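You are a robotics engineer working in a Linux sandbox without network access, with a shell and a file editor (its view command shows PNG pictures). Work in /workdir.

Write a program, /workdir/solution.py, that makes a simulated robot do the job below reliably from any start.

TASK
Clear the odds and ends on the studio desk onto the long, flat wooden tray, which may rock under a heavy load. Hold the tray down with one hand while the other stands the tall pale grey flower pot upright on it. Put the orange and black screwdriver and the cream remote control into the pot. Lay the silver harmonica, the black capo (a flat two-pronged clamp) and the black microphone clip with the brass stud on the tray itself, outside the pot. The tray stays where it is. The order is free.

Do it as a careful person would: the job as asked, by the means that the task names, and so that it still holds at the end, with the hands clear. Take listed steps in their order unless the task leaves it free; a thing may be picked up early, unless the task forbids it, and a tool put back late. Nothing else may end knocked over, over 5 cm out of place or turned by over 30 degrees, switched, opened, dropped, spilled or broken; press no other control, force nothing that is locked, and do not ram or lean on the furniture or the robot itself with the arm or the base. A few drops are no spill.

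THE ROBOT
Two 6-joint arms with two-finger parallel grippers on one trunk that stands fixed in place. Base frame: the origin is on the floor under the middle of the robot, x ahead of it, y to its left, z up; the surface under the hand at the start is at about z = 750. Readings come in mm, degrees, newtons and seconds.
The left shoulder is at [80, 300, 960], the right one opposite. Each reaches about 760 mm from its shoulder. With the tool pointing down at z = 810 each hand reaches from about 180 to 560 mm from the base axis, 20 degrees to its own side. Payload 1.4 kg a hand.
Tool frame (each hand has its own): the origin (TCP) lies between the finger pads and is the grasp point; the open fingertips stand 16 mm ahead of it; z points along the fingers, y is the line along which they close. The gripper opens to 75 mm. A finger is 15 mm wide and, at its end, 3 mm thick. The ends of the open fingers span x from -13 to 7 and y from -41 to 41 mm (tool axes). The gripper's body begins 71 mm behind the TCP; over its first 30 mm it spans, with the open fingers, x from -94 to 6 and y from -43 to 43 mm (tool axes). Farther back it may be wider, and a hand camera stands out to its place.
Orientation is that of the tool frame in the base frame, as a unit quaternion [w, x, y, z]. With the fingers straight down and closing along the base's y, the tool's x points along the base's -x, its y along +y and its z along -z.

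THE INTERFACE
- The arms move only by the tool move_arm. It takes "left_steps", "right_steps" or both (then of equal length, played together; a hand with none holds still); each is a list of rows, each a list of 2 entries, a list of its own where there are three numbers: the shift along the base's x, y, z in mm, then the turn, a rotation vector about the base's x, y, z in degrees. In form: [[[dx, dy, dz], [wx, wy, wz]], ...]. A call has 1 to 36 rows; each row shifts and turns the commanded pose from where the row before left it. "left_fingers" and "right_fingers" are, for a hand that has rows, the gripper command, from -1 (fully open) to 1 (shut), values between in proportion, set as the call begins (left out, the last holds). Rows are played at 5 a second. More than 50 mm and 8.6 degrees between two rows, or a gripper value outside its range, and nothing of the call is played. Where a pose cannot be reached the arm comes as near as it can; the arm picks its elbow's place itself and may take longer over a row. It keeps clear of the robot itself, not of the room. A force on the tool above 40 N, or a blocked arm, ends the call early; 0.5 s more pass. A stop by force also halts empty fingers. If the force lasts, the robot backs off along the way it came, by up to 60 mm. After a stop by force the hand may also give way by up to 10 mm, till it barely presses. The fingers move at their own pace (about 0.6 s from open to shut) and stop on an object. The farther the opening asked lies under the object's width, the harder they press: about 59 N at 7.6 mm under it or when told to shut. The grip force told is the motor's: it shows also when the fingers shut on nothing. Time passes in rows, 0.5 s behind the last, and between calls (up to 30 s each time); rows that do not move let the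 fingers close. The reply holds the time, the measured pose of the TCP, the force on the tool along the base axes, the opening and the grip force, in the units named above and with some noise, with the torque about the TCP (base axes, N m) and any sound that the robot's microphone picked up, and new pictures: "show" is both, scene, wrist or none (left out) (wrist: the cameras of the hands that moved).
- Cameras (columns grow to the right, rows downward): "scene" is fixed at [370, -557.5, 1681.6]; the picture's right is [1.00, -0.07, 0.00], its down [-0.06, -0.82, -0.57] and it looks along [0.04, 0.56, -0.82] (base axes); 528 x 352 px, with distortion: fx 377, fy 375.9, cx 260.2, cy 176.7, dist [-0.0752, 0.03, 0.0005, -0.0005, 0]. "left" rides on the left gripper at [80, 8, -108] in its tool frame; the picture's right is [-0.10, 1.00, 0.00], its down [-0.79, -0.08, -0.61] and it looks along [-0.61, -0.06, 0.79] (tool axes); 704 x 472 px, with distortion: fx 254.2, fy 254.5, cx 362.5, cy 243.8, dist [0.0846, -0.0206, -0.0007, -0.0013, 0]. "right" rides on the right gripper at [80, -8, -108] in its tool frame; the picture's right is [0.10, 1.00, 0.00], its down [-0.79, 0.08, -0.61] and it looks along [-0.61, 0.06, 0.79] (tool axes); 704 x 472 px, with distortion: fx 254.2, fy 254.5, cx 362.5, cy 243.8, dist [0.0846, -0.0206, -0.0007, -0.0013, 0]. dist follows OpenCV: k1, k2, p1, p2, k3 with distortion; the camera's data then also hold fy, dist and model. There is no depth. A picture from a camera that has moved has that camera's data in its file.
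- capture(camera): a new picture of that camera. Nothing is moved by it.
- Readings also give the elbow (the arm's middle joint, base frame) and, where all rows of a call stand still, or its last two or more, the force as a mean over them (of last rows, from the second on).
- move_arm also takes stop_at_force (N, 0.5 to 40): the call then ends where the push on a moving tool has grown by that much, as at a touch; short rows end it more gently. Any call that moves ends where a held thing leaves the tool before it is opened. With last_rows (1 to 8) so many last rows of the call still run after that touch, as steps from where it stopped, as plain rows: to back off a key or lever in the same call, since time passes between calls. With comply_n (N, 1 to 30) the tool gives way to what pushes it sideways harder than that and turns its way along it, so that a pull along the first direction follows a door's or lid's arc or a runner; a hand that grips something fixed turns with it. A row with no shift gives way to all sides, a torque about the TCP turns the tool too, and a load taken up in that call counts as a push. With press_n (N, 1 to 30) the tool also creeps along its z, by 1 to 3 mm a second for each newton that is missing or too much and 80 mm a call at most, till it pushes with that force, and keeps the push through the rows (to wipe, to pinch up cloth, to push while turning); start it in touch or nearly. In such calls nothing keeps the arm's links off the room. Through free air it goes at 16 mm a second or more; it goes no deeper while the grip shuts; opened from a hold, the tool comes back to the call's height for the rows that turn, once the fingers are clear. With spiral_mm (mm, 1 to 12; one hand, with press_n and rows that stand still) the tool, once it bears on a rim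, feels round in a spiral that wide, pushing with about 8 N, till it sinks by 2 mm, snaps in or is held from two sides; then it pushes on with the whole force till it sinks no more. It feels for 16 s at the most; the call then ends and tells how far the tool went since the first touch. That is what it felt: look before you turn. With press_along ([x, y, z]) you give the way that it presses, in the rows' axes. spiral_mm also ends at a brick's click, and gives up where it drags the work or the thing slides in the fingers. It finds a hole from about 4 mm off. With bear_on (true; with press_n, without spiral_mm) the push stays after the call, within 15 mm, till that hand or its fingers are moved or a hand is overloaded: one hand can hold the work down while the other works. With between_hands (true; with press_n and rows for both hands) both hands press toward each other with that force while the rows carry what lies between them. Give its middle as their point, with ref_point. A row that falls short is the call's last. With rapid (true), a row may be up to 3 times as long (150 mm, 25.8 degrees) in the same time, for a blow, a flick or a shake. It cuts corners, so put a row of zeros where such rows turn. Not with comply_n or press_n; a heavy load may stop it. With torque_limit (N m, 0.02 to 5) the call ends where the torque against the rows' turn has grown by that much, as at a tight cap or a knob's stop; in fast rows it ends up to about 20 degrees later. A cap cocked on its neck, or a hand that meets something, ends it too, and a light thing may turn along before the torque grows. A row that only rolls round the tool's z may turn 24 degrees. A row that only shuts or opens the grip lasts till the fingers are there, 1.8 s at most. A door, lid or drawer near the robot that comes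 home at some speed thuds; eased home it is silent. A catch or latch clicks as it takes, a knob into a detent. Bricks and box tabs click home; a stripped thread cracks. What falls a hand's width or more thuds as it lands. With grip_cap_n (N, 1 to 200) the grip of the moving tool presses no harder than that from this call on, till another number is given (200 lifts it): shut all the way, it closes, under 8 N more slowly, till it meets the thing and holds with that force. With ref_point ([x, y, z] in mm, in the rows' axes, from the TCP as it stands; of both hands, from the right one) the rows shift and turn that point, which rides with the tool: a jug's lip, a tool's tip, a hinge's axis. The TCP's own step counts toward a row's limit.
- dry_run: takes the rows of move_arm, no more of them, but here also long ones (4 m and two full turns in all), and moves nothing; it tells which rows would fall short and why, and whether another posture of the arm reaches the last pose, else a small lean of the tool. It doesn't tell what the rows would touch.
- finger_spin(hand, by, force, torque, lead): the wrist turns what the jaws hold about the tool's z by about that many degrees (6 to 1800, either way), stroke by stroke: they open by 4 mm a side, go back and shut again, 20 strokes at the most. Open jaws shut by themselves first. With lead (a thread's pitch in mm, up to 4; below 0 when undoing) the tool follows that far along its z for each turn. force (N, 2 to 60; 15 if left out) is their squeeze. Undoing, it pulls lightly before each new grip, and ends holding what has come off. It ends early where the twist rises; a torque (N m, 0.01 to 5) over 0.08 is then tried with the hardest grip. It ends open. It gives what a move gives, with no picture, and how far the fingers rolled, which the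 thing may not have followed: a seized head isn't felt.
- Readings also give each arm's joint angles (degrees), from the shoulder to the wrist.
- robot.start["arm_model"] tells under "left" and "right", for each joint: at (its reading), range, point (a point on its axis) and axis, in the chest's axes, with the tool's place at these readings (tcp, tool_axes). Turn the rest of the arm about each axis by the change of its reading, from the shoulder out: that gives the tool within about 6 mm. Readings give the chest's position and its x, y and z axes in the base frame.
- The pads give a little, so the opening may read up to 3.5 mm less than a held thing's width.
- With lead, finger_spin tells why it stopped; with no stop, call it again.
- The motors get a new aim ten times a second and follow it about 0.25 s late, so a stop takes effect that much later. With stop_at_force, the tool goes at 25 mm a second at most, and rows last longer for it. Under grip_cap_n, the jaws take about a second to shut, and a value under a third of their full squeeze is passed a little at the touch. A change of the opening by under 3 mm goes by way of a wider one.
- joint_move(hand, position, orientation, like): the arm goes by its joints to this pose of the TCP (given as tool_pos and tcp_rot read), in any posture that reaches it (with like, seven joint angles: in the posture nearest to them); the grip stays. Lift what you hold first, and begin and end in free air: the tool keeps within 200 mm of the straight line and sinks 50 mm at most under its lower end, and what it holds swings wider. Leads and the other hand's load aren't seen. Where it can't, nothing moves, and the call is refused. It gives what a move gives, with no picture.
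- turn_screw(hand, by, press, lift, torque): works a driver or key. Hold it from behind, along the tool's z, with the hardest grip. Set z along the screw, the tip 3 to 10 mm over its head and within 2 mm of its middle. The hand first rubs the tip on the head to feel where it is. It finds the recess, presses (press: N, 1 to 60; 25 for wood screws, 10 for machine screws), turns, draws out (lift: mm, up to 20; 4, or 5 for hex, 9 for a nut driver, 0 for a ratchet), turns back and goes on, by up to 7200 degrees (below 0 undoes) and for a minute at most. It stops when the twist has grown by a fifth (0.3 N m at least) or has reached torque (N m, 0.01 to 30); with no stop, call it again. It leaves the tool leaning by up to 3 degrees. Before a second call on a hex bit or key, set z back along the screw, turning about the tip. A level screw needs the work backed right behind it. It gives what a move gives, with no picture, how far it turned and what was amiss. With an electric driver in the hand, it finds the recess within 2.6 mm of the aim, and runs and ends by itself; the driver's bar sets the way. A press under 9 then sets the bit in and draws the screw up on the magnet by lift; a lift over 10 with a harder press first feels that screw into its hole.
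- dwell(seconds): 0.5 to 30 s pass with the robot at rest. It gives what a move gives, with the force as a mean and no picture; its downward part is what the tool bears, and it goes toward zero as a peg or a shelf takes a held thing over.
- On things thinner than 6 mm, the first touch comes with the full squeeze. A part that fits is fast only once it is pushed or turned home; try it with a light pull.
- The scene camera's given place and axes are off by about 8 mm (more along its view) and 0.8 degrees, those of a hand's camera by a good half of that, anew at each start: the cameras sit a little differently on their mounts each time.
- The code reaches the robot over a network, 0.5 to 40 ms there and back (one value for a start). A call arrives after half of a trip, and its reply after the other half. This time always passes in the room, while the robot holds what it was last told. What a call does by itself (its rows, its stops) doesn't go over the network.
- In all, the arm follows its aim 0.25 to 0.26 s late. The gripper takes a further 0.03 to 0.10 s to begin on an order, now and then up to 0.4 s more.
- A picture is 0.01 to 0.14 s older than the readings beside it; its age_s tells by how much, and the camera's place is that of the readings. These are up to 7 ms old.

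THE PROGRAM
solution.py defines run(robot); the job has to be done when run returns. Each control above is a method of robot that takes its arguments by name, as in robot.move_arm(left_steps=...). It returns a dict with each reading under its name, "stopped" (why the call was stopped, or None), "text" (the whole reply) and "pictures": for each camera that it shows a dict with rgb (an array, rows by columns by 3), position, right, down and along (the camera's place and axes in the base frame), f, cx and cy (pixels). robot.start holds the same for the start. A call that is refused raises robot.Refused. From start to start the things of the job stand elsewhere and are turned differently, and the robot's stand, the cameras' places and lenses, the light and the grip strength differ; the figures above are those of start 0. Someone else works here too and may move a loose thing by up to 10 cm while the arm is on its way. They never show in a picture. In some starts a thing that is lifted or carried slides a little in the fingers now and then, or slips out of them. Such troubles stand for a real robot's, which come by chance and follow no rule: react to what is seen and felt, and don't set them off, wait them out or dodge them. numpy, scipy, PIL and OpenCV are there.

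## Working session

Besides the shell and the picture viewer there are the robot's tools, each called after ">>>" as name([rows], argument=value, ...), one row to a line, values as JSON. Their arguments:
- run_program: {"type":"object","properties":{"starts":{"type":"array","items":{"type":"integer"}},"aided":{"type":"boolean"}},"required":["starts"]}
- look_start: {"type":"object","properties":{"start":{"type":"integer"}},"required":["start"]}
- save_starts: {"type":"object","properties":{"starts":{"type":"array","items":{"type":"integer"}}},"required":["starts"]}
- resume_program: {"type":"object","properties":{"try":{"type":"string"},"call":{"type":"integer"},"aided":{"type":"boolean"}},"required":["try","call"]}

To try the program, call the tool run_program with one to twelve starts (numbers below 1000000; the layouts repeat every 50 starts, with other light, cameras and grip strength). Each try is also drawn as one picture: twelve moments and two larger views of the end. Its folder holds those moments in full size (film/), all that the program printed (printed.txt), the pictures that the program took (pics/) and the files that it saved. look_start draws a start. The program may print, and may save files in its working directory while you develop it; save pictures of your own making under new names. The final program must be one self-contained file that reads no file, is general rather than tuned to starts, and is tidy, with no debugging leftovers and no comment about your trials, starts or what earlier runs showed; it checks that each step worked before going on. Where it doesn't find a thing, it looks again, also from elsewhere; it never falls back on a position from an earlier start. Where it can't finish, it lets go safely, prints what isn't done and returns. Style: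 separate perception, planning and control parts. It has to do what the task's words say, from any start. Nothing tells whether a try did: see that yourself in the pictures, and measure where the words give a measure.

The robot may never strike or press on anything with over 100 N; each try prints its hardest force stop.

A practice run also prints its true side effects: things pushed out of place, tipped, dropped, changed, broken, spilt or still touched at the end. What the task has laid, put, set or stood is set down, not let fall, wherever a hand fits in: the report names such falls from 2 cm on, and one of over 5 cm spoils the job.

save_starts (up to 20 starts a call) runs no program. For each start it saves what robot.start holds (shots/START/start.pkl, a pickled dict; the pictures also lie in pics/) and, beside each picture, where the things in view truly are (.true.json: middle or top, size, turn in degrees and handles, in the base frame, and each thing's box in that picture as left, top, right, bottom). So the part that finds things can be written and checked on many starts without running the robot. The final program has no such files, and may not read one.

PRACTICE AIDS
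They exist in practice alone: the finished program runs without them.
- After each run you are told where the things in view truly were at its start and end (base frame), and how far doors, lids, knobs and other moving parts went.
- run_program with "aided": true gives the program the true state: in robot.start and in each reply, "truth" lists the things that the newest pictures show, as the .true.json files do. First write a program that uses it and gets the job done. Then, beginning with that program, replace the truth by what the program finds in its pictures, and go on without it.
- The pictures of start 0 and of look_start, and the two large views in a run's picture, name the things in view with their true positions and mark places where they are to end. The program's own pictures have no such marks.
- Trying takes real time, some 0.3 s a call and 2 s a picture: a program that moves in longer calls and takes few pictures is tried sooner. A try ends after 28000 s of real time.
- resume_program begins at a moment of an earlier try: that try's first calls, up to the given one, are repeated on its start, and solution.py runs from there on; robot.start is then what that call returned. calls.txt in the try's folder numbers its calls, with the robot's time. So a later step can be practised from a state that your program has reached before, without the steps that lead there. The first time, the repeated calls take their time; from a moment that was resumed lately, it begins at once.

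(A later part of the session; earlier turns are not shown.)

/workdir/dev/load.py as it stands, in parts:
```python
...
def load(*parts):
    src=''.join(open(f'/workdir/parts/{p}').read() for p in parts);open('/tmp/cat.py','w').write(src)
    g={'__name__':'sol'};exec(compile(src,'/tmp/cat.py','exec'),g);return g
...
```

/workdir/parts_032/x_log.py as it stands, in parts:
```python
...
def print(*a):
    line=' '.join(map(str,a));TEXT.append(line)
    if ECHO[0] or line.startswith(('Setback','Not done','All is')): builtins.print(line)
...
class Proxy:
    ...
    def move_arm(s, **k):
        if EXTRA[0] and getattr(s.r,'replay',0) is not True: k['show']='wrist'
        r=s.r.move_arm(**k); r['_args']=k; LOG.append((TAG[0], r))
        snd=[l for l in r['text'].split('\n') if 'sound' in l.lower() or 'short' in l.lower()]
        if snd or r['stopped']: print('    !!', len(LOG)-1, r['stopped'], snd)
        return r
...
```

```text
truly, at the start (base frame, mm): capo middle [524.0, 2.0, 756.0], turned -90.0 degrees; keyboard tray middle [400.0, 40.0, 757.0], turned -90.0 degrees; flower pot middle [570.0, -120.0, 843.0], turned -90.0 degrees; cross screwdriver middle [530.0, 150.0, 765.0], turned -90.0 degrees; remote control middle [331.0, -297.0, 755.0], turned 179.0 degrees; harmonica middle [335.0, 319.0, 760.0], turned -90.0 degrees; microphone clip middle [540.0, 313.0, 765.0], turned -96.0 degrees; play key middle [421.0, -301.0, 779.0], slid to -0.0 (shut 0.0, open 3.0); stop key middle [421.0, -273.0, 779.0], slid to -0.0 (shut 0.0, open 3.0); record key middle [421.0, -329.0, 779.0], slid to -0.0 (shut 0.0, open 3.0); arm key middle [472.0, -301.0, 779.0], slid to -0.0 (shut 0.0, open 3.0); solo key middle [472.0, -273.0, 779.0], slid to -0.0 (shut 0.0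, open 3.0); rewind key middle [472.0, -329.0, 779.0], slid to -0.0 (shut 0.0, open 3.0); transport controller middle [465.0, -285.0, 763.0], turned -90.0 degrees; fifth c mini keyboard key middle [381.0, 370.0, 767.0], turned to -0.0 degrees (shut 0.0, open 3.0); fourth a sharp mini keyboard key middle [398.0, 397.0, 773.0], turned to -0.0 degrees (shut 0.0, open 3.0)
truly, at the end (base frame, mm): capo middle [423.0, 86.0, 764.0], turned -90.0 degrees; keyboard tray middle [401.0, 40.0, 757.0], turned -90.0 degrees; flower pot middle [406.0, -70.0, 851.0], turned -76.0 degrees; cross screwdriver middle [390.0, -83.0, 854.0], turned -26.0 degrees; harmonica middle [410.0, 232.0, 768.0], turned 0.0 degrees; microphone clip middle [408.0, 172.0, 773.0], turned -98.0 degrees; fifth c mini keyboard key middle [385.0, 370.0, 767.0], turned to -0.0 degrees (shut 0.0, open 3.0); fourth b mini keyboard key middle [383.0, 388.0, 767.0], turned to -0.0 degrees (shut 0.0, open 3.0); fourth a mini keyboard key middle [380.0, 407.0, 767.0], turned to -0.0 degrees (shut 0.0, open 3.0); fourth a sharp mini keyboard key middle [403.0, 397.0, 773.0], turned to -0.0 degrees (shut 0.0, open 3.0); fourth g mini keyboard key middle [380.0, 425.0, 767.0], turned to -0.0 degrees (shut 0.0, open 3.0); fourth g sharp mini keyboard key middle [403.0, 415.0, 773.0], turned to -0.0 degrees (shut 0.0, open 3.0); fourth f sharp mini keyboard key middle [403.0, 433.0, 773.0], turned to -0.0 degrees (shut 0.0, open 3.0); fourth f mini keyboard key middle [384.0, 444.0, 767.0], turned to -0.0 degrees (shut 0.0, open 3.0); fourth e mini keyboard key middle [384.0, 459.0, 767.0], turned to -0.0 degrees (shut 0.0, open 3.0); fourth d sharp mini keyboard key middle [404.0, 469.0, 773.0], turned to -0.0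 degrees (shut 0.0, open 3.0)
truly, parts that move: play key slides from 0 (shut) to 3 (open) mm: -0 at the start, -0 to -0 on the way, -0 at the end; stop key slides from 0 (shut) to 3 (open) mm: -0 at the start, -0 to -0 on the way, -0 at the end; record key slides from 0 (shut) to 3 (open) mm: -0 at the start, -0 to -0 on the way, -0 at the end; arm key slides from 0 (shut) to 3 (open) mm: -0 at the start, -0 to -0 on the way, -0 at the end; solo key slides from 0 (shut) to 3 (open) mm: -0 at the start, -0 to -0 on the way, -0 at the end; rewind key slides from 0 (shut) to 3 (open) mm: -0 at the start, -0 to -0 on the way, -0 at the end; fifth c mini keyboard key turns from 0 (shut) to 3 (open) degrees: -0 at the start, -0 to -0 on the way, -0 at the end; fourth a sharp mini keyboard key turns from 0 (shut) to 3 (open) degrees: -0 at the start, -0 to -0 on the way, -0 at the end
All is done.

start 142: the program ran to its end; ended at 351 s after 109 calls; force stops 0; side effects: none; picture: runs/032_start142/film.png
truly, at the start (base frame, mm): capo middle [574.0, -98.0, 756.0], turned -90.0 degrees; keyboard tray middle [450.0, -60.0, 757.0], turned -90.0 degrees; flower pot middle [620.0, -220.0, 843.0], turned -90.0 degrees; cross screwdriver middle [572.0, 63.0, 765.0], turned -100.0 degrees; remote control middle [382.0, -390.0, 755.0], turned 2.0 degrees; harmonica middle [385.0, 219.0, 760.0], turned -90.0 degrees; microphone clip middle [562.0, 218.0, 765.0], turned -98.0 degrees; fourth a mini keyboard key middle [426.0, 307.0, 767.0], turned to -0.0 degrees (shut 0.0, open 3.0); fourth b mini keyboard key middle [429.0, 288.0, 767.0], turned to -0.0 degrees (shut 0.0, open 3.0); fourth a sharp mini keyboard key middle [448.0, 297.0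, 773.0], turned to -0.0 degrees (shut 0.0, open 3.0); fourth g mini keyboard key middle [426.0, 325.0, 767.0], turned to -0.0 degrees (shut 0.0, open 3.0); fourth g sharp mini keyboard key middle [449.0, 315.0, 773.0], turned to -0.0 degrees (shut 0.0, open 3.0); fifth c mini keyboard key middle [431.0, 270.0, 767.0], turned to -0.0 degrees (shut 0.0, open 3.0); fourth f sharp mini keyboard key middle [450.0, 333.0, 773.0], turned to -0.0 degrees (shut 0.0, open 3.0); fourth f mini keyboard key middle [431.0, 344.0, 767.0], turned to -0.0 degrees (shut 0.0, open 3.0); fourth e mini keyboard key middle [431.0, 359.0, 767.0], turned to -0.0 degrees (shut 0.0, open 3.0)
truly, at the end (base frame, mm): capo middle [476.0, -16.0, 764.0], turned -89.0 degrees; keyboard tray middle [450.0, -60.0, 757.0], turned -90.0 degrees; flower pot middle [469.0, -170.0, 851.0], turned -84.0 degrees; cross screwdriver middle [480.0, -166.0, 852.0], turned 143.0 degrees; harmonica middle [463.0, 130.0, 768.0], turned -1.0 degrees; microphone clip middle [461.0, 70.0, 773.0], turned -99.0 degrees; fourth g mini keyboard key middle [426.0, 325.0, 767.0], turned to -0.0 degrees (shut 0.0, open 3.0); fourth a mini keyboard key middle [426.0, 307.0, 767.0], turned to -0.0 degrees (shut 0.0, open 3.0); fourth f mini keyboard key middle [431.0, 344.0, 767.0], turned to -0.0 degrees (shut 0.0, open 3.0); fourth e mini keyboard key middle [431.0, 359.0, 767.0], turned to -0.0 degrees (shut 0.0, open 3.0); fourth b mini keyboard key middle [429.0, 288.0, 767.0], turned to -0.0 degrees (shut 0.0, open 3.0); fourth d mini keyboard key middle [428.0, 379.0, 767.0], turned to -0.0 degrees (shut 0.0, open 3.0); fourth f sharp mini keyboard key middle [450.0, 333.0, 773.0], turned to -0.0 degrees (shut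 0.0, open 3.0); fourth g sharp mini keyboard key middle [449.0, 315.0, 773.0], turned to -0.0 degrees (shut 0.0, open 3.0); fifth c mini keyboard key middle [431.0, 270.0, 767.0], turned to -0.0 degrees (shut 0.0, open 3.0); fourth a sharp mini keyboard key middle [448.0, 297.0, 773.0], turned to -0.0 degrees (shut 0.0, open 3.0)
truly, parts that move: fourth a mini keyboard key turns from 0 (shut) to 3 (open) degrees: -0 at the start, -0 to -0 on the way, -0 at the end; fourth b mini keyboard key turns from 0 (shut) to 3 (open) degrees: -0 at the start, -0 to -0 on the way, -0 at the end; fourth a sharp mini keyboard key turns from 0 (shut) to 3 (open) degrees: -0 at the start, -0 to -0 on the way, -0 at the end; fourth g mini keyboard key turns from 0 (shut) to 3 (open) degrees: -0 at the start, -0 to -0 on the way, -0 at the end; fourth g sharp mini keyboard key turns from 0 (shut) to 3 (open) degrees: -0 at the start, -0 to -0 on the way, -0 at the end; fifth c mini keyboard key turns from 0 (shut) to 3 (open) degrees: -0 at the start, -0 to -0 on the way, -0 at the end; fourth f sharp mini keyboard key turns from 0 (shut) to 3 (open) degrees: -0 at the start, -0 to -0 on the way, -0 at the end; fourth f mini keyboard key turns from 0 (shut) to 3 (open) degrees: -0 at the start, -0 to -0 on the way, -0 at the end
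All is done.

start 143: the program ran to its end; ended at 319 s after 108 calls; force stops 0; side effects: none; picture: runs/032_start143/film.png
truly, at the start (base frame, mm): capo middle [624.0, 2.0, 756.0], turned -90.0 degrees; keyboard tray middle [500.0, 40.0, 757.0], turned -90.0 degrees; flower pot middle [670.0, -120.0, 843.0], turned -90.0 degrees; cross screwdriver middle [630.0, 150.0, 765.0], turned -90.0 degrees; remote control middle [428.0, -341.0, 755.0], turned -14.0 degrees; harmonica middle [435.0, 319.0, 760.0], turned -90.0 degrees; microphone clip middle [621.0, 301.0, 765.0], turned 87.0 degrees; play key middle [521.0, -301.0, 779.0], slid to -0.0 (shut 0.0, open 3.0); stop key middle [521.0, -273.0, 779.0], slid to -0.0 (shut 0.0, open 3.0); fifth c mini keyboard key middle [481.0, 370.0, 767.0], turned to -0.0 degrees (shut 0.0, open 3.0); record key middle [521.0, -329.0, 779.0], slid to -0.0 (shut 0.0, open 3.0); fourth b mini keyboard key middle [479.0, 388.0, 767.0], turned to -0.0 degrees (shut 0.0, open 3.0); fourth a mini keyboard key middle [476.0, 407.0, 767.0], turned to -0.0 degrees (shut 0.0, open 3.0); fourth a sharp mini keyboard key middle [498.0, 397.0, 773.0], turned to -0.0 degrees (shut 0.0, open 3.0); fourth g mini keyboard key middle [476.0, 425.0, 767.0], turned to -0.0 degrees (shut 0.0, open 3.0); fourth g sharp mini keyboard key middle [499.0, 415.0, 773.0], turned to -0.0 degrees (shut 0.0, open 3.0)
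truly, at the end (base frame, mm): capo middle [511.0, 63.0, 764.0], turned -90.0 degrees; keyboard tray middle [500.0, 40.0, 757.0], turned -90.0 degrees; flower pot middle [530.0, -61.0, 851.0], turned -78.0 degrees; cross screwdriver middle [530.0, -59.0, 862.0], turned 172.0 degrees; harmonica middle [515.0, 230.0, 768.0], turned 0.0 degrees; microphone clip middle [502.0, 147.0, 773.0], turned 85.0 degrees; fifth c mini keyboard key middle [481.0, 370.0, 767.0], turned to -0.0 degrees (shut 0.0, open 3.0); fourth b mini keyboard key middle [479.0, 388.0, 767.0], turned to -0.0 degrees (shut 0.0, open 3.0); fourth a mini keyboard key middle [476.0, 407.0, 767.0], turned to -0.0 degrees (shut 0.0, open 3.0); fourth g mini keyboard key middle [476.0, 425.0, 767.0], turned to -0.0 degrees (shut 0.0, open 3.0); fourth a sharp mini keyboard key middle [498.0, 397.0, 773.0], turned to -0.0 degrees (shut 0.0, open 3.0); third c piano key middle [364.0, 325.0, 669.0], turned to -0.0 degrees (shut 0.0, open 4.0); second b piano key middle [364.0, 346.0, 669.0], turned to -0.0 degrees (shut 0.0, open 4.0); third c sharp piano key middle [406.0, 312.0, 682.0], turned to -0.0 degrees (shut 0.0, open 4.0); fourth g sharp mini keyboard key middle [499.0, 415.0, 773.0], turned to -0.0 degrees (shut 0.0, open 3.0); third d piano key middle [356.0, 300.0, 668.0], turned to -0.0 degrees (shut 0.0, open 4.0)
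truly, parts that move: play key slides from 0 (shut) to 3 (open) mm: -0 at the start, -0 to -0 on the way, -0 at the end; stop key slides from 0 (shut) to 3 (open) mm: -0 at the start, -0 to -0 on the way, -0 at the end; fifth c mini keyboard key turns from 0 (shut) to 3 (open) degrees: -0 at the start, -0 to -0 on the way, -0 at the end; record key slides from 0 (shut) to 3 (open) mm: -0 at the start, -0 to -0 on the way, -0 at the end; fourth b mini keyboard key turns from 0 (shut) to 3 (open) degrees: -0 at the start, -0 to -0 on the way, -0 at the end; fourth a mini keyboard key turns from 0 (shut) to 3 (open) degrees: -0 at the start, -0 to -0 on the way, -0 at the end; fourth a sharp mini keyboard key turns from 0 (shut) to 3 (open) degrees: -0 at the start, -0 to -0 on the way, -0 at the end; fourth g mini keyboard key turns from 0 (shut) to 3 (open) degrees: -0 at the start, -0 to -0 on the way, -0 at the end
All is done.

start 144: the program ran to its end; ended at 342 s after 117 calls; force stops 0; side effects: none; picture: runs/032_start144/film.png
truly, at the start (base frame, mm): capo middle [574.0, 2.0, 756.0], turned -90.0 degrees; keyboard tray middle [450.0, 40.0, 757.0], turned -90.0 degrees; flower pot middle [620.0, -120.0, 843.0], turned -90.0 degrees; cross screwdriver middle [580.0, 150.0, 765.0], turned -90.0 degrees; remote control middle [391.0, -312.0, 755.0], turned -13.0 degrees; harmonica middle [408.0, 313.0, 760.0], turned 3.0 degrees; microphone clip middle [622.0, 293.0, 773.0], turned 65.0 degrees; play key middle [471.0, -301.0, 779.0], slid to -0.0 (shut 0.0, open 3.0); stop key middle [471.0, -273.0, 779.0], slid to -0.0 (shut 0.0, open 3.0); record key middle [471.0, -329.0, 779.0], slid to -0.0 (shut 0.0, open 3.0);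 fifth c mini keyboard key middle [431.0, 370.0, 767.0], turned to -0.0 degrees (shut 0.0, open 3.0); fourth b mini keyboard key middle [429.0, 388.0, 767.0], turned to -0.0 degrees (shut 0.0, open 3.0); fourth a sharp mini keyboard key middle [448.0, 397.0, 773.0], turned to -0.0 degrees (shut 0.0, open 3.0); arm key middle [522.0, -301.0, 779.0], slid to -0.0 (shut 0.0, open 3.0); fourth a mini keyboard key middle [426.0, 407.0, 767.0], turned to -0.0 degrees (shut 0.0, open 3.0); solo key middle [522.0, -273.0, 779.0], slid to -0.0 (shut 0.0, open 3.0)
truly, at the end (base frame, mm): capo middle [461.0, 90.0, 764.0], turned -178.0 degrees; keyboard tray middle [450.0, 40.0, 757.0], turned -90.0 degrees; flower pot middle [467.0, -69.0, 851.0], turned -79.0 degrees; cross screwdriver middle [454.0, -68.0, 850.0], turned -64.0 degrees; harmonica middle [452.0, 229.0, 768.0], turned 3.0 degrees; microphone clip middle [462.0, 187.0, 773.0], turned 84.0 degrees; fifth c mini keyboard key middle [431.0, 370.0, 767.0], turned to -0.0 degrees (shut 0.0, open 3.0); fourth b mini keyboard key middle [429.0, 388.0, 767.0], turned to -0.0 degrees (shut 0.0, open 3.0); fourth a mini keyboard key middle [426.0, 407.0, 767.0], turned to -0.0 degrees (shut 0.0, open 3.0); fourth a sharp mini keyboard key middle [448.0, 397.0, 773.0], turned to -0.0 degrees (shut 0.0, open 3.0); fourth g mini keyboard key middle [426.0, 425.0, 767.0], turned to -0.0 degrees (shut 0.0, open 3.0); fourth g sharp mini keyboard key middle [449.0, 415.0, 773.0], turned to -0.0 degrees (shut 0.0, open 3.0); fourth f mini keyboard key middle [431.0, 444.0, 767.0], turned to -0.0 degrees (shut 0.0, open 3.0); fourth f sharp mini keyboard key middle [450.0, 433.0, 773.0], turned to -0.0 degrees (shut 0.0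, open 3.0); fourth e mini keyboard key middle [431.0, 459.0, 767.0], turned to -0.0 degrees (shut 0.0, open 3.0); third c sharp piano key middle [356.0, 312.0, 682.0], turned to -0.0 degrees (shut 0.0, open 4.0)
truly, parts that move: play key slides from 0 (shut) to 3 (open) mm: -0 at the start, -0 to -0 on the way, -0 at the end; stop key slides from 0 (shut) to 3 (open) mm: -0 at the start, -0 to -0 on the way, -0 at the end; record key slides from 0 (shut) to 3 (open) mm: -0 at the start, -0 to -0 on the way, -0 at the end; fifth c mini keyboard key turns from 0 (shut) to 3 (open) degrees: -0 at the start, -0 to -0 on the way, -0 at the end; fourth b mini keyboard key turns from 0 (shut) to 3 (open) degrees: -0 at the start, -0 to -0 on the way, -0 at the end; fourth a sharp mini keyboard key turns from 0 (shut) to 3 (open) degrees: -0 at the start, -0 to -0 on the way, -0 at the end; arm key slides from 0 (shut) to 3 (open) mm: -0 at the start, -0 to -0 on the way, -0 at the end; fourth a mini keyboard key turns from 0 (shut) to 3 (open) degrees: -0 at the start, -0 to -0 on the way, -0 at the end
Setback: stopped in row 7 (right hand): the held thing left the tool; the commanded pose is now the measured one
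All is done.

start 145: the program ran to its end; ended at 323 s after 103 calls; force stops 0; side effects: none; picture: runs/032_start145/film.png
truly, at the start (base frame, mm): capo middle [524.0, 2.0, 756.0], turned -90.0 degrees; keyboard tray middle [400.0, 40.0, 757.0], turned -90.0 degrees; flower pot middle [570.0, -120.0, 843.0], turned -90.0 degrees; cross screwdriver middle [530.0, 150.0, 765.0], turned -90.0 degrees; remote control middle [339.0, -254.0, 755.0], turned 4.0 degrees; harmonica middle [353.0, 318.0, 760.0], turned -176.0 degrees; microphone clip middle [523.0, 307.0, 765.0], turned 14.0 degrees; play key middle [421.0, -301.0, 779.0], slid to -0.0 (shut 0.0, open 3.0); record key middle [421.0, -329.0, 779.0], slid to -0.0 (shut 0.0, open 3.0); stop key middle [421.0, -273.0, 779.0], slid to -0.0 (shut 0.0, open 3.0); arm key middle [472.0, -301.0, 779.0], slid to -0.0 (shut 0.0, open 3.0); rewind key middle [472.0, -329.0, 779.0], slid to -0.0 (shut 0.0, open 3.0); solo key middle [472.0, -273.0, 779.0], slid to -0.0 (shut 0.0, open 3.0); transport controller middle [465.0, -285.0, 763.0], turned -90.0 degrees; fifth c mini keyboard key middle [381.0, 370.0, 767.0], turned to -0.0 degrees (shut 0.0, open 3.0); fourth a sharp mini keyboard key middle [398.0, 397.0, 773.0], turned to -0.0 degrees (shut 0.0, open 3.0)
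truly, at the end (base frame, mm): capo middle [412.0, 56.0, 764.0], turned 180.0 degrees; keyboard tray middle [400.0, 40.0, 757.0], turned -90.0 degrees; flower pot middle [418.0, -68.0, 851.0], turned -73.0 degrees; cross screwdriver middle [390.0, -79.0, 862.0], turned -57.0 degrees; harmonica middle [417.0, 231.0, 768.0], turned -176.0 degrees; microphone clip middle [407.0, 171.0, 773.0], turned 0.0 degrees; fifth c mini keyboard key middle [381.0, 370.0, 767.0], turned to -0.0 degrees (shut 0.0, open 3.0); fourth b mini keyboard key middle [379.0, 388.0, 767.0], turned to -0.0 degrees (shut 0.0, open 3.0); fourth a mini keyboard key middle [376.0, 407.0, 767.0], turned to -0.0 degrees (shut 0.0, open 3.0); fourth a sharp mini keyboard key middle [398.0, 397.0, 773.0], turned to -0.0 degrees (shut 0.0, open 3.0); fourth g mini keyboard key middle [376.0, 425.0, 767.0], turned to -0.0 degrees (shut 0.0, open 3.0); fourth g sharp mini keyboard key middle [399.0, 415.0, 773.0], turned to -0.0 degrees (shut 0.0, open 3.0); fourth f sharp mini keyboard key middle [400.0, 433.0, 773.0], turned to -0.0 degrees (shut 0.0, open 3.0); fourth f mini keyboard key middle [381.0, 444.0, 767.0], turned to -0.0 degrees (shut 0.0, open 3.0); fourth e mini keyboard key middle [381.0, 459.0, 767.0], turned to -0.0 degrees (shut 0.0, open 3.0); fourth d sharp mini keyboard key middle [401.0, 469.0, 773.0], turned to -0.0 degrees (shut 0.0, open 3.0)
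truly, parts that move: play key slides from 0 (shut) to 3 (open) mm: -0 at the start, -0 to -0 on the way, -0 at the end; record key slides from 0 (shut) to 3 (open) mm: -0 at the start, -0 to -0 on the way, -0 at the end; stop key slides from 0 (shut) to 3 (open) mm: -0 at the start, -0 to -0 on the way, -0 at the end; arm key slides from 0 (shut) to 3 (open) mm: -0 at the start, -0 to -0 on the way, -0 at the end; rewind key slides from 0 (shut) to 3 (open) mm: -0 at the start, -0 to -0 on the way, -0 at the end; solo key slides from 0 (shut) to 3 (open) mm: -0 at the start, -0 to -0 on the way, -0 at the end; fifth c mini keyboard key turns from 0 (shut) to 3 (open) degrees: -0 at the start, -0 to -0 on the way, -0 at the end; fourth a sharp mini keyboard key turns from 0 (shut) to 3 (open) degrees: -0 at the start, -0 to -0 on the way, -0 at the end
All is done.

start 146: the program ran to its end; ended at 330 s after 106 calls; force stops 0; side effects: none; picture: runs/032_start146/film.png
truly, at the start (base frame, mm): capo middle [574.0, -98.0, 756.0], turned -90.0 degrees; keyboard tray middle [450.0, -60.0, 757.0], turned -90.0 degrees; flower pot middle [620.0, -220.0, 843.0], turned -90.0 degrees; cross screwdriver middle [580.0, 50.0, 765.0], turned -90.0 degrees; remote control middle [373.0, -411.0, 755.0], turned -172.0 degrees; harmonica middle [388.0, 204.0, 760.0], turned -2.0 degrees; microphone clip middle [500.0, 202.0, 765.0], turned -90.0 degrees; fourth a mini keyboard key middle [426.0, 307.0, 767.0], turned to -0.0 degrees (shut 0.0, open 3.0); fourth b mini keyboard key middle [429.0, 288.0, 767.0], turned to -0.0 degrees (shut 0.0, open 3.0); fourth a sharp mini keyboard key middle [448.0, 297.0, 773.0], turned to -0.0 degrees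 (shut 0.0, open 3.0); fourth g mini keyboard key middle [426.0, 325.0, 767.0], turned to -0.0 degrees (shut 0.0, open 3.0); fourth g sharp mini keyboard key middle [449.0, 315.0, 773.0], turned to -0.0 degrees (shut 0.0, open 3.0); fifth c mini keyboard key middle [431.0, 270.0, 767.0], turned to -0.0 degrees (shut 0.0, open 3.0); fourth f sharp mini keyboard key middle [450.0, 333.0, 773.0], turned to -0.0 degrees (shut 0.0, open 3.0); fourth f mini keyboard key middle [431.0, 344.0, 767.0], turned to -0.0 degrees (shut 0.0, open 3.0); fourth e mini keyboard key middle [431.0, 359.0, 767.0], turned to -0.0 degrees (shut 0.0, open 3.0)
truly, at the end (base frame, mm): capo middle [475.0, -22.0, 764.0], turned -90.0 degrees; keyboard tray middle [452.0, -60.0, 757.0], turned -90.0 degrees; flower pot middle [471.0, -169.0, 851.0], turned -82.0 degrees; cross screwdriver middle [464.0, -165.0, 858.0], turned -77.0 degrees; harmonica middle [465.0, 130.0, 768.0], turned 1.0 degrees; microphone clip middle [466.0, 71.0, 773.0], turned -92.0 degrees; fourth g mini keyboard key middle [426.0, 325.0, 767.0], turned to -0.0 degrees (shut 0.0, open 3.0); fourth a mini keyboard key middle [426.0, 307.0, 767.0], turned to -0.0 degrees (shut 0.0, open 3.0); fourth f mini keyboard key middle [431.0, 344.0, 767.0], turned to -0.0 degrees (shut 0.0, open 3.0); fourth b mini keyboard key middle [429.0, 288.0, 767.0], turned to -0.0 degrees (shut 0.0, open 3.0); fourth e mini keyboard key middle [431.0, 359.0, 767.0], turned to -0.0 degrees (shut 0.0, open 3.0); fourth d mini keyboard key middle [428.0, 379.0, 767.0], turned to -0.0 degrees (shut 0.0, open 3.0); fifth c mini keyboard key middle [431.0, 270.0, 767.0], turned to -0.0 degrees (shut 0.0, open 3.0); fourth g sharp mini keyboard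 key middle [449.0, 315.0, 773.0], turned to -0.0 degrees (shut 0.0, open 3.0); fourth f sharp mini keyboard key middle [450.0, 333.0, 773.0], turned to -0.0 degrees (shut 0.0, open 3.0); fourth a sharp mini keyboard key middle [448.0, 297.0, 773.0], turned to -0.0 degrees (shut 0.0, open 3.0)
truly, parts that move: fourth a mini keyboard key turns from 0 (shut) to 3 (open) degrees: -0 at the start, -0 to -0 on the way, -0 at the end; fourth b mini keyboard key turns from 0 (shut) to 3 (open) degrees: -0 at the start, -0 to -0 on the way, -0 at the end; fourth a sharp mini keyboard key turns from 0 (shut) to 3 (open) degrees: -0 at the start, -0 to -0 on the way, -0 at the end; fourth g mini keyboard key turns from 0 (shut) to 3 (open) degrees: -0 at the start, -0 to -0 on the way, -0 at the end; fourth g sharp mini keyboard key turns from 0 (shut) to 3 (open) degrees: -0 at the start, -0 to -0 on the way, -0 at the end; fifth c mini keyboard key turns from 0 (shut) to 3 (open) degrees: -0 at the start, -0 to -0 on the way, -0 at the end; fourth f sharp mini keyboard key turns from 0 (shut) to 3 (open) degrees: -0 at the start, -0 to -0 on the way, -0 at the end; fourth f mini keyboard key turns from 0 (shut) to 3 (open) degrees: -0 at the start, -0 to -0 on the way, -0 at the end
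All is done.

start 147: the program ran to its end; ended at 323 s after 106 calls; force stops 0; side effects: none; picture: runs/032_start147/film.png
truly, at the start (base frame, mm): capo middle [524.0, -48.0, 756.0], turned -90.0 degrees; keyboard tray middle [400.0, -10.0, 757.0], turned -90.0 degrees; flower pot middle [570.0, -170.0, 843.0], turned -90.0 degrees; cross screwdriver middle [530.0, 100.0, 765.0], turned -90.0 degrees; remote control middle [335.0, -315.0, 755.0], turned 0.0 degrees; harmonica middle [335.0, 269.0, 760.0], turned -90.0 degrees; microphone clip middle [530.0, 262.0, 765.0], turned 146.0 degrees; stop key middle [421.0, -323.0, 779.0], slid to -0.0 (shut 0.0, open 3.0); play key middle [421.0, -351.0, 779.0], slid to -0.0 (shut 0.0, open 3.0); fourth a sharp mini keyboard key middle [398.0, 347.0, 773.0], turned to -0.0 degrees (shut 0.0, open 3.0); fifth c mini keyboard key middle [381.0, 320.0, 767.0], turned to -0.0 degrees (shut 0.0, open 3.0); fourth b mini keyboard key middle [379.0, 338.0, 767.0], turned to -0.0 degrees (shut 0.0, open 3.0); fourth g sharp mini keyboard key middle [399.0, 365.0, 773.0], turned to -0.0 degrees (shut 0.0, open 3.0); solo key middle [472.0, -323.0, 779.0], slid to -0.0 (shut 0.0, open 3.0); fourth a mini keyboard key middle [376.0, 357.0, 767.0], turned to -0.0 degrees (shut 0.0, open 3.0); record key middle [421.0, -379.0, 779.0], slid to -0.0 (shut 0.0, open 3.0)
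truly, at the end (base frame, mm): capo middle [412.0, 35.0, 764.0], turned -90.0 degrees; keyboard tray middle [400.0, -10.0, 757.0], turned -90.0 degrees; flower pot middle [416.0, -116.0, 851.0], turned -74.0 degrees; cross screwdriver middle [405.0, -111.0, 858.0], turned -92.0 degrees; harmonica middle [408.0, 181.0, 768.0], turned 1.0 degrees; microphone clip middle [404.0, 124.0, 773.0], turned 161.0 degrees; fourth b mini keyboard key middle [379.0, 338.0, 767.0], turned to -0.0 degrees (shut 0.0, open 3.0); fifth c mini keyboard key middle [381.0, 320.0, 767.0], turned to -0.0 degrees (shut 0.0, open 3.0); fourth a mini keyboard key middle [376.0, 357.0, 767.0], turned to -0.0 degrees (shut 0.0, open 3.0); fourth a sharp mini keyboard key middle [398.0, 347.0, 773.0], turned to -0.0 degrees (shut 0.0, open 3.0); fourth g mini keyboard key middle [376.0, 375.0, 767.0], turned to -0.0 degrees (shut 0.0, open 3.0); fourth g sharp mini keyboard key middle [399.0, 365.0, 773.0], turned to -0.0 degrees (shut 0.0, open 3.0); fourth f mini keyboard key middle [381.0, 394.0, 767.0], turned to -0.0 degrees (shut 0.0, open 3.0); fourth f sharp mini keyboard key middle [400.0, 383.0, 773.0], turned to -0.0 degrees (shut 0.0, open 3.0); fourth e mini keyboard key middle [381.0, 409.0, 767.0], turned to -0.0 degrees (shut 0.0, open 3.0); fourth d mini keyboard key middle [378.0, 429.0, 767.0], turned to -0.0 degrees (shut 0.0, open 3.0)
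truly, parts that move: stop key slides from 0 (shut) to 3 (open) mm: -0 at the start, -0 to -0 on the way, -0 at the end; play key slides from 0 (shut) to 3 (open) mm: -0 at the start, -0 to -0 on the way, -0 at the end; fourth a sharp mini keyboard key turns from 0 (shut) to 3 (open) degrees: -0 at the start, -0 to -0 on the way, -0 at the end; fifth c mini keyboard key turns from 0 (shut) to 3 (open) degrees: -0 at the start, -0 to -0 on the way, -0 at the end; fourth b mini keyboard key turns from 0 (shut) to 3 (open) degrees: -0 at the start, -0 to -0 on the way, -0 at the end; fourth g sharp mini keyboard key turns from 0 (shut) to 3 (open) degrees: -0 at the start, -0 to -0 on the way, -0 at the end; solo key slides from 0 (shut) to 3 (open) mm: -0 at the start, -0 to -0 on the way, -0 at the end; fourth a mini keyboard key turns from 0 (shut) to 3 (open) degrees: -0 at the start, -0 to -0 on the way, -0 at the end
All is done.

start 148: the program ran to its end; ended at 421 s after 135 calls; force stops 0; side effects: none; picture: runs/032_start148/film.png
truly, at the start (base frame, mm): capo middle [624.0, -48.0, 756.0], turned -90.0 degrees; keyboard tray middle [500.0, -10.0, 757.0], turned -90.0 degrees; flower pot middle [670.0, -170.0, 843.0], turned -90.0 degrees; cross screwdriver middle [630.0, 100.0, 765.0], turned -90.0 degrees; remote control middle [453.0, -404.0, 755.0], turned -1.0 degrees; harmonica middle [435.0, 269.0, 760.0], turned -90.0 degrees; microphone clip middle [676.0, 223.0, 765.0], turned -113.0 degrees; fifth c mini keyboard key middle [481.0, 320.0, 767.0], turned to -0.0 degrees (shut 0.0, open 3.0); fourth b mini keyboard key middle [479.0, 338.0, 767.0], turned to -0.0 degrees (shut 0.0, open 3.0); fourth a mini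 keyboard key middle [476.0, 357.0, 767.0], turned to -0.0 degrees (shut 0.0, open 3.0); fourth a sharp mini keyboard key middle [498.0, 347.0, 773.0], turned to -0.0 degrees (shut 0.0, open 3.0); fourth g mini keyboard key middle [476.0, 375.0, 767.0], turned to -0.0 degrees (shut 0.0, open 3.0); fourth g sharp mini keyboard key middle [499.0, 365.0, 773.0], turned to -0.0 degrees (shut 0.0, open 3.0); stop key middle [521.0, -323.0, 779.0], slid to -0.0 (shut 0.0, open 3.0); play key middle [521.0, -351.0, 779.0], slid to -0.0 (shut 0.0, open 3.0); fourth f mini keyboard key middle [481.0, 394.0, 767.0], turned to -0.0 degrees (shut 0.0, open 3.0)
truly, at the end (base frame, mm): capo middle [508.0, 8.0, 764.0], turned -172.0 degrees; keyboard tray middle [501.0, -10.0, 757.0], turned -90.0 degrees; flower pot middle [519.0, -112.0, 851.0], turned -85.0 degrees; cross screwdriver middle [514.0, -119.0, 854.0], turned 140.0 degrees; remote control middle [519.0, -110.0, 791.0], turned 18.0 degrees; harmonica middle [514.0, 180.0, 768.0], turned -1.0 degrees; microphone clip middle [512.0, 91.0, 773.0], turned -68.0 degrees; fourth b mini keyboard key middle [479.0, 338.0, 767.0], turned to -0.0 degrees (shut 0.0, open 3.0); fifth c mini keyboard key middle [481.0, 320.0, 767.0], turned to -0.0 degrees (shut 0.0, open 3.0); fourth f mini keyboard key middle [481.0, 394.0, 767.0], turned to -0.0 degrees (shut 0.0, open 3.0); fourth a sharp mini keyboard key middle [498.0, 347.0, 773.0], turned to -0.0 degrees (shut 0.0, open 3.0); fourth g sharp mini keyboard key middle [499.0, 365.0, 773.0], turned to -0.0 degrees (shut 0.0, open 3.0); fourth e mini keyboard key middle [481.0, 409.0, 767.0], turned to -0.0 degrees (shut 0.0, open 3.0); fourth f sharp mini keyboard key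 middle [500.0, 383.0, 773.0], turned to -0.0 degrees (shut 0.0, open 3.0); second a piano key middle [356.0, 321.0, 668.0], turned to -0.0 degrees (shut 0.0, open 4.0); second g piano key middle [356.0, 344.0, 668.0], turned to -0.0 degrees (shut 0.0, open 4.0)
truly, parts that move: fifth c mini keyboard key turns from 0 (shut) to 3 (open) degrees: -0 at the start, -0 to -0 on the way, -0 at the end; fourth b mini keyboard key turns from 0 (shut) to 3 (open) degrees: -0 at the start, -0 to -0 on the way, -0 at the end; fourth a mini keyboard key turns from 0 (shut) to 3 (open) degrees: -0 at the start, -0 to -0 on the way, -0 at the end; fourth a sharp mini keyboard key turns from 0 (shut) to 3 (open) degrees: -0 at the start, -0 to -0 on the way, -0 at the end; fourth g mini keyboard key turns from 0 (shut) to 3 (open) degrees: -0 at the start, -0 to -0 on the way, -0 at the end; fourth g sharp mini keyboard key turns from 0 (shut) to 3 (open) degrees: -0 at the start, -0 to -0 on the way, -0 at the end; stop key slides from 0 (shut) to 3 (open) mm: -0 at the start, -0 to -0 on the way, -0 at the end; play key slides from 0 (shut) to 3 (open) mm: -0 at the start, -0 to -0 on the way, -0 at the end
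Setback: stopped in row 9 (right hand): the held thing left the tool; the commanded pose is now the measured one
Setback: stopped in row 10 (left hand): the held thing left the tool; the commanded pose is now the measured one
All is done.

start 149: the program ran to its end; ended at 320 s after 106 calls; force stops 0; side effects: none; picture: runs/032_start149/film.png
truly, at the start (base frame, mm): capo middle [624.0, -48.0, 756.0], turned -90.0 degrees; keyboard tray middle [500.0, -10.0, 757.0], turned -90.0 degrees; flower pot middle [670.0, -170.0, 843.0], turned -90.0 degrees; cross screwdriver middle [619.0, 132.0, 765.0], turned -90.0 degrees; remote control middle [439.0, -330.0, 755.0], turned 164.0 degrees; harmonica middle [435.0, 269.0, 760.0], turned -90.0 degrees; microphone clip middle [536.0, 257.0, 765.0], turned -75.0 degrees; fifth c mini keyboard key middle [481.0, 320.0, 767.0], turned to -0.0 degrees (shut 0.0, open 3.0); fourth b mini keyboard key middle [479.0, 338.0, 767.0], turned to -0.0 degrees (shut 0.0, open 3.0); fourth a mini keyboard key middle [476.0, 357.0, 767.0], turned to -0.0 degrees (shut 0.0, open 3.0); fourth a sharp mini keyboard key middle [498.0, 347.0, 773.0], turned to -0.0 degrees (shut 0.0, open 3.0); fourth g mini keyboard key middle [476.0, 375.0, 767.0], turned to -0.0 degrees (shut 0.0, open 3.0); stop key middle [521.0, -323.0, 779.0], slid to -0.0 (shut 0.0, open 3.0); fourth g sharp mini keyboard key middle [499.0, 365.0, 773.0], turned to -0.0 degrees (shut 0.0, open 3.0); play key middle [521.0, -351.0, 779.0], slid to -0.0 (shut 0.0, open 3.0); fourth f mini keyboard key middle [481.0, 394.0, 767.0], turned to -0.0 degrees (shut 0.0, open 3.0)
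truly, at the end (base frame, mm): capo middle [517.0, 48.0, 764.0], turned -91.0 degrees; keyboard tray middle [500.0, -10.0, 757.0], turned -90.0 degrees; flower pot middle [516.0, -156.0, 851.0], turned -68.0 degrees; cross screwdriver middle [507.0, -136.0, 853.0], turned -149.0 degrees; remote control middle [518.0, -156.0, 792.0], turned -108.0 degrees; harmonica middle [508.0, 183.0, 768.0], turned 3.0 degrees; microphone clip middle [511.0, 124.0, 773.0], turned -93.0 degrees; fourth a mini keyboard key middle [476.0, 357.0, 767.0], turned to -0.0 degrees (shut 0.0, open 3.0); fourth b mini keyboard key middle [479.0, 338.0, 767.0], turned to -0.0 degrees (shut 0.0, open 3.0); fifth c mini keyboard key middle [481.0, 320.0, 767.0], turned to -0.0 degrees (shut 0.0, open 3.0); fourth g mini keyboard key middle [476.0, 375.0, 767.0], turned to -0.0 degrees (shut 0.0, open 3.0); fourth f mini keyboard key middle [481.0, 394.0, 767.0], turned to -0.0 degrees (shut 0.0, open 3.0); fourth a sharp mini keyboard key middle [498.0, 347.0, 773.0], turned to -0.0 degrees (shut 0.0, open 3.0); fourth g sharp mini keyboard key middle [499.0, 365.0, 773.0], turned to -0.0 degrees (shut 0.0, open 3.0); fourth e mini keyboard key middle [481.0, 409.0, 767.0], turned to -0.0 degrees (shut 0.0, open 3.0); fourth f sharp mini keyboard key middle [500.0, 383.0, 773.0], turned to -0.0 degrees (shut 0.0, open 3.0)
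truly, parts that move: fifth c mini keyboard key turns from 0 (shut) to 3 (open) degrees: -0 at the start, -0 to -0 on the way, -0 at the end; fourth b mini keyboard key turns from 0 (shut) to 3 (open) degrees: -0 at the start, -0 to -0 on the way, -0 at the end; fourth a mini keyboard key turns from 0 (shut) to 3 (open) degrees: -0 at the start, -0 to -0 on the way, -0 at the end; fourth a sharp mini keyboard key turns from 0 (shut) to 3 (open) degrees: -0 at the start, -0 to -0 on the way, -0 at the end; fourth g mini keyboard key turns from 0 (shut) to 3 (open) degrees: -0 at the start, -0 to -0 on the way, -0 at the end; stop key slides from 0 (shut) to 3 (open) mm: -0 at the start, -0 to -0 on the way, -0 at the end; fourth g sharp mini keyboard key turns from 0 (shut) to 3 (open) degrees: -0 at the start, -0 to -0 on the way, -0 at the end; play key slides from 0 (shut) to 3 (open) mm: -0 at the start, -0 to -0 on the way, -0 at the end
All is done.
```

```bash
cd /workdir; for r in 032_start140 032_start141; do awk '/plan harmonica/{f=1} f{print} /transfer/{exit}' runs/$r/debug.txt | sed 's/ own .*//; s/  */ /g' | cut -c1-130; done; python - <<'E'
import sys;sys.path.insert(0,'/workdir/dev')
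import pickle,numpy as np,cv2,glob
for r in('032_start140','032_start141'):
    L=pickle.load(open(f'/workdir/runs/{r}/log.pkl','rb'))
    for i in range(7,17): print(r[-3:],i,L[i][0],L[i][1]['left_ft_force'],L[i][1]['left_width'])
f=sorted(glob.glob('/workdir/runs/032_start140/pics/*_left.png'));print([x[-12:-9] for x in f[:9]])
cv2.imwrite('/workdir/pics/a.png',np.hstack([cv2.imread(x) for x in f[4:6]]))
E
```

```text
plan harmonica (-110, 14) left 2.4 w28 o58 skew0 [387 261 767 y91 l18 t0] 8.6s
 9 park r t62 [236 -302 920 y0 l5 t0] e [ 1.4 -2.4 0.6 -0.3 -0.4 -0.1] w 74.9 b [ 1 -2 3 -3 1 5]
 10 approach l t66 [386 260 826 y91 l18 t0] e [-0.3 -1.5 -0.5 0. -0.2 -0.2] w 57.9 b [ 2 -2 2 -3 0 0]
 find harmonica [387.6 272.7 88. ] q0.71 v0 pic 10
 11 pick_up l t68 [386 266 803 y87 l18 t0] e [-0.8 -0.3 -1.9 0.1 0.1 -0.1] w 57.9 b [ 0 -2 2 -3 0 0]
 12 pick_up l t69 [387 267 779 y87 l17 t0] e [-0.2 0.7 0.2 -0. -0. 0. ] w 57.9 b [ 0 -2 2 -3 0 0]
 13 pick_up l t71 [388 266 769 y88 l17 t0] e [ 0.9 -0.7 9.2 -0. -0.2 0.2] w 57.7 b [ 0 -2 2 -3 0 0]
 touch 2.2
 14 pick_up l t73 [388 266 769 y88 l17 t0] e [-0.1 0. 1.9 0. -0. 0. ] w 58.2 b [ 0 -2 2 -3 0 0]
 grip 27.5 of 28
 16 pick_up l t77 [388 265 813 y88 l17 t0] e [-0.5 0. -1.7 -0.2 0. -0.2] w 27.5 b [ 0 -3 -1 2 0 0]
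 17 transfer l t81 [457 179 822 y1 l17 t0] e [-1.2 -0.4 2.5 0.3 0.1 0. ] w 27.5 b [ 0 0 -1 -5 -3 -1]
plan harmonica (-110, 14) left 2.4 w28 o58 skew0 [333 326 768 y-89 l0 t-4] 7.8s
 7 park r t44 [233 -299 918 y0 l5 t0] e [-1.5 0.9 -1.2 0. -0.3 0. ] w 74.9 b [-1 -2 2 2 1 -2]
 8 approach l t48 [334 324 828 y-89 l0 t-3] e [ 0.9 -1.4 0.6 -0.3 -0. -0. ] w 58.0 b [-1 0 -1 -1 -1 -1]
 find harmonica [336.2 317.5 90.7] q0.72 v0 pic 8
 9 pick_up l t50 [334 321 804 y-89 l0 t-4] e [-2.4 -0.3 -1.6 -0.3 0.3 0.1] w 58.0 b [ 0 0 -1 -1 2 0]
 10 pick_up l t51 [336 322 780 y-89 l0 t-3] e [-0.4 0.3 -0.1 -0. -0.2 0.1] w 58.0 b [ 0 0 -1 -1 2 0]
 11 pick_up l t54 [336 321 766 y-89 l0 t-3] e [-0.5 0.1 5.4 0.2 -0.2 0.1] w 57.5 b [ 0 0 -1 -1 2 0]
 touch -1.7
 12 pick_up l t55 [336 322 766 y-89 l0 t-3] e [-0.1 0.1 2.8 -0. 0. 0. ] w 57.9 b [ 0 0 -1 -1 2 0]
 grip 27.4 of 28
 14 pick_up l t59 [336 323 811 y-89 l0 t-3] e [-0.6 1.2 0.2 -0. -0.2 -0.3] w 27.4 b [ 0 0 -5 1 2 0]
 15 transfer l t63 [406 232 823 y0 l0 t-3] e [ 1.5 0.7 2.6 0.2 -0.2 -0.1] w 27.4 b [ 0 1 -5 1 0 1]
140 7 park [3.5, -0.3, 0.6] 74.8
140 8 seek [3.8, -0.1, 0.6] 74.8
140 9 park [2.8, 0.3, 0.5] 74.8
140 10 approach [0.7, 1.6, 0.1] 57.9
140 11 pick_up [0.6, -1.6, 0.0] 57.9
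140 12 pick_up [0.2, 0.0, 2.3] 57.9
140 13 pick_up [-0.8, 2.0, 8.8] 57.7
140 14 pick_up [-0.2, 0.5, 3.8] 58.2
140 15 pick_up [0.8, 0.8, 4.0] 27.5
140 16 pick_up [0.3, -0.2, -3.4] 27.5
141 7 park [-2.5, -0.1, -0.7] 74.9
141 8 approach [2.9, 0.4, -1.0] 58.0
141 9 pick_up [-1.8, -0.4, 1.3] 58.0
141 10 pick_up [-0.5, 0.6, 2.1] 58.0
141 11 pick_up [-2.9, 0.0, 7.4] 57.5
141 12 pick_up [-0.9, 1.4, 5.1] 57.9
141 13 pick_up [-2.5, 0.2, 3.6] 27.4
141 14 pick_up [1.2, 0.2, -2.7] 27.4
141 15 transfer [-4.7, 1.0, -0.6] 27.4
141 16 set_down [-1.1, 1.0, 2.0] 27.4
['000', '001', '002', '003', '015', '032', '033', '050', '113']
```

View /workdir/pics/a.png

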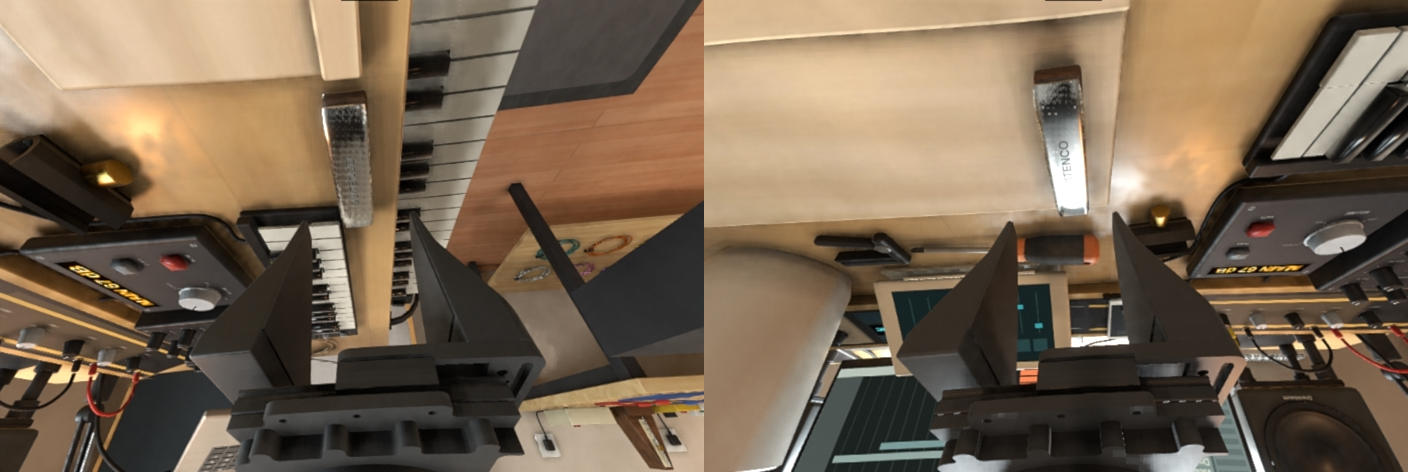

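```bash
cd /workdir; head -12 runs/032_start140/debug.txt | sed 's/  */ /g' | cut -c1-120; grep -v "^    [0-9]" runs/032_start140/debug.txt | head -12 | sed 's/  */ /g' | cut -c1-140; sed -n 13,17p runs/032_start140/calls.txt; cat > solution.py <<'E'
def run(robot):
    robot.move_arm(left_steps=[[[0,0,0],[0,0,0]]], show="both")
E
```

```text
 1 survey l t2 [370 130 948 y-20 l0 t0] e [ 0. 0.5 -1.4 -0.2 0. -0.2] w 74.8 b [ 1 1 -5 4 0 3]
 2 survey l t4 [459 60 990 y-31 l21 t0] e [-0.5 0.7 0.8 0.1 0.2 0.3] w 74.8 b [ 2 1 -5 0 -1 0]
 3 survey l t6 [500 239 938 y-7 l13 t0] e [ 0.3 -0.5 -1.1 -0.1 0.1 0.1] w 74.8 b [ 2 1 -5 1 0 0]
 4 survey r t8 [369 -128 949 y20 l0 t0] e [-0.6 1.2 -0.6 0.2 0.2 0.2] w 74.9 b [ 0 0 -1 1 3 1]
 5 survey r t10 [461 -79 990 y30 l21 t0] e [ 1. 0.7 0.8 -0.1 0. 0.1] w 74.9 b [ 0 0 0 -4 2 1]
 6 survey r t12 [471 -273 989 y4 l22 t0] e [ 1.1 -3.7 -0.4 -0.3 -0.3 0. ] w 74.9 b [ 0 0 0 -4 2 1]
 find pot [ 472.5 -337. 0. ] q0.43 v0
 find screwdriver [584. 97. 268.8] q0.68 v0
 find clip [571.8 262.7 279. ] q0.70 v0
 find capo [579. -49. -1.6] q0.76 v0
 find remote [ 377.5 -319.1 80.4] q0.80 v0
 find harmonica [387. 267.4 91.9] q0.67 v0
 find pot [ 472.5 -337. 0. ] q0.43 v0
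 find screwdriver [584. 97. 268.8] q0.68 v0
 find clip [571.8 262.7 279. ] q0.70 v0
 find capo [579. -49. -1.6] q0.76 v0
 find remote [ 377.5 -319.1 80.4] q0.80 v0
 find harmonica [387. 267.4 91.9] q0.67 v0
 find tablet [696. 40.5 0. ] q0.94 v0
tray [453.5 -10.4 -0. 349.9] -1 [array([389. , 402.9]), array([374. , 398.3])]
 find pot [ 621.2 -171.2 0. ] q0.71 v0 pic 8 own [ 0.3 0.1 0. 0. -0. 0. ]
plan harmonica (-110, 14) left 2.4 w28 o58 skew0 [387 261 767 y91 l18 t0] 8.6s
 find harmonica [387.6 272.7 88. ] q0.71 v0 pic 10 own [-0.9 0.3 0.8 -0. 0. -0.2]
 touch 2.2
13 71.1 s move_arm
14 72.7 s move_arm
15 74.6 s move_arm
16 76.8 s move_arm
17 81.1 s move_arm
```

>>> resume_program(try="032_start140", call=16)

```text
start 140: the program ran to its end; ended at 77 s after 1 calls; force stops 0; side effects: harmonica is still touched; picture: runs/033_start140/film.png
truly, at the start (base frame, mm): capo middle [574.0, -48.0, 756.0], turned -90.0 degrees; keyboard tray middle [450.0, -10.0, 757.0], turned -90.0 degrees; flower pot middle [620.0, -170.0, 843.0], turned -90.0 degrees; cross screwdriver middle [580.0, 100.0, 765.0], turned -90.0 degrees; remote control middle [376.0, -317.0, 755.0], turned -9.0 degrees; harmonica middle [385.0, 269.0, 760.0], turned -90.0 degrees; microphone clip middle [560.0, 260.0, 765.0], turned -172.0 degrees; fifth c mini keyboard key middle [431.0, 320.0, 767.0], turned to -0.0 degrees (shut 0.0, open 3.0); fourth b mini keyboard key middle [429.0, 338.0, 767.0], turned to -0.0 degrees (shut 0.0, open 3.0); stop key middle [471.0, -323.0, 779.0], slid to -0.0 (shut 0.0, open 3.0); fourth a sharp mini keyboard key middle [448.0, 347.0, 773.0], turned to -0.0 degrees (shut 0.0, open 3.0); fourth a mini keyboard key middle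 [426.0, 357.0, 767.0], turned to -0.0 degrees (shut 0.0, open 3.0); fourth g sharp mini keyboard key middle [449.0, 365.0, 773.0], turned to -0.0 degrees (shut 0.0, open 3.0); play key middle [471.0, -351.0, 779.0], slid to -0.0 (shut 0.0, open 3.0); fourth g mini keyboard key middle [426.0, 375.0, 767.0], turned to -0.0 degrees (shut 0.0, open 3.0); fourth f sharp mini keyboard key middle [450.0, 383.0, 773.0], turned to -0.0 degrees (shut 0.0, open 3.0)
truly, at the end (base frame, mm): capo middle [574.0, -48.0, 756.0], turned -90.0 degrees; keyboard tray middle [450.0, -10.0, 757.0], turned -90.0 degrees; flower pot middle [620.0, -170.0, 843.0], turned -90.0 degrees; cross screwdriver middle [580.0, 100.0, 765.0], turned -90.0 degrees; remote control middle [376.0, -317.0, 755.0], turned -9.0 degrees; harmonica middle [388.0, 270.0, 804.0], turned -91.0 degrees; microphone clip middle [560.0, 260.0, 765.0], turned -172.0 degrees; fifth c mini keyboard key middle [436.0, 320.0, 767.0], turned to -0.0 degrees (shut 0.0, open 3.0); fourth b mini keyboard key middle [434.0, 337.0, 767.0], turned to -0.0 degrees (shut 0.0, open 3.0); fourth a mini keyboard key middle [430.0, 356.0, 767.0], turned to -0.0 degrees (shut 0.0, open 3.0); fourth a sharp mini keyboard key middle [453.0, 347.0, 773.0], turned to -0.0 degrees (shut 0.0, open 3.0); fourth g mini keyboard key middle [431.0, 374.0, 767.0], turned to -0.0 degrees (shut 0.0, open 3.0); fourth g sharp mini keyboard key middle [454.0, 365.0, 773.0], turned to -0.0 degrees (shut 0.0, open 3.0); third c sharp piano key middle [356.0, 262.0, 682.0], turned to -0.0 degrees (shut 0.0, open 4.0); third d sharp piano key middle [356.0, 238.0, 682.0], turned to -0.0 degrees (shut 0.0, open 4.0); second a sharp piano key middle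 [356.0, 309.0, 682.0], turned to -0.0 degrees (shut 0.0, open 4.0)
truly, parts that move: fifth c mini keyboard key turns from 0 (shut) to 3 (open) degrees: -0 at the start, -0 to -0 on the way, -0 at the end; fourth b mini keyboard key turns from 0 (shut) to 3 (open) degrees: -0 at the start, -0 to -0 on the way, -0 at the end; stop key slides from 0 (shut) to 3 (open) mm: -0 at the start, -0 to -0 on the way, -0 at the end; fourth a sharp mini keyboard key turns from 0 (shut) to 3 (open) degrees: -0 at the start, -0 to -0 on the way, -0 at the end; fourth a mini keyboard key turns from 0 (shut) to 3 (open) degrees: -0 at the start, -0 to -0 on the way, -0 at the end; fourth g sharp mini keyboard key turns from 0 (shut) to 3 (open) degrees: -0 at the start, -0 to -0 on the way, -0 at the end; play key slides from 0 (shut) to 3 (open) mm: -0 at the start, -0 to -0 on the way, -0 at the end; fourth g mini keyboard key turns from 0 (shut) to 3 (open) degrees: -0 at the start, -0 to -0 on the way, -0 at the end
```

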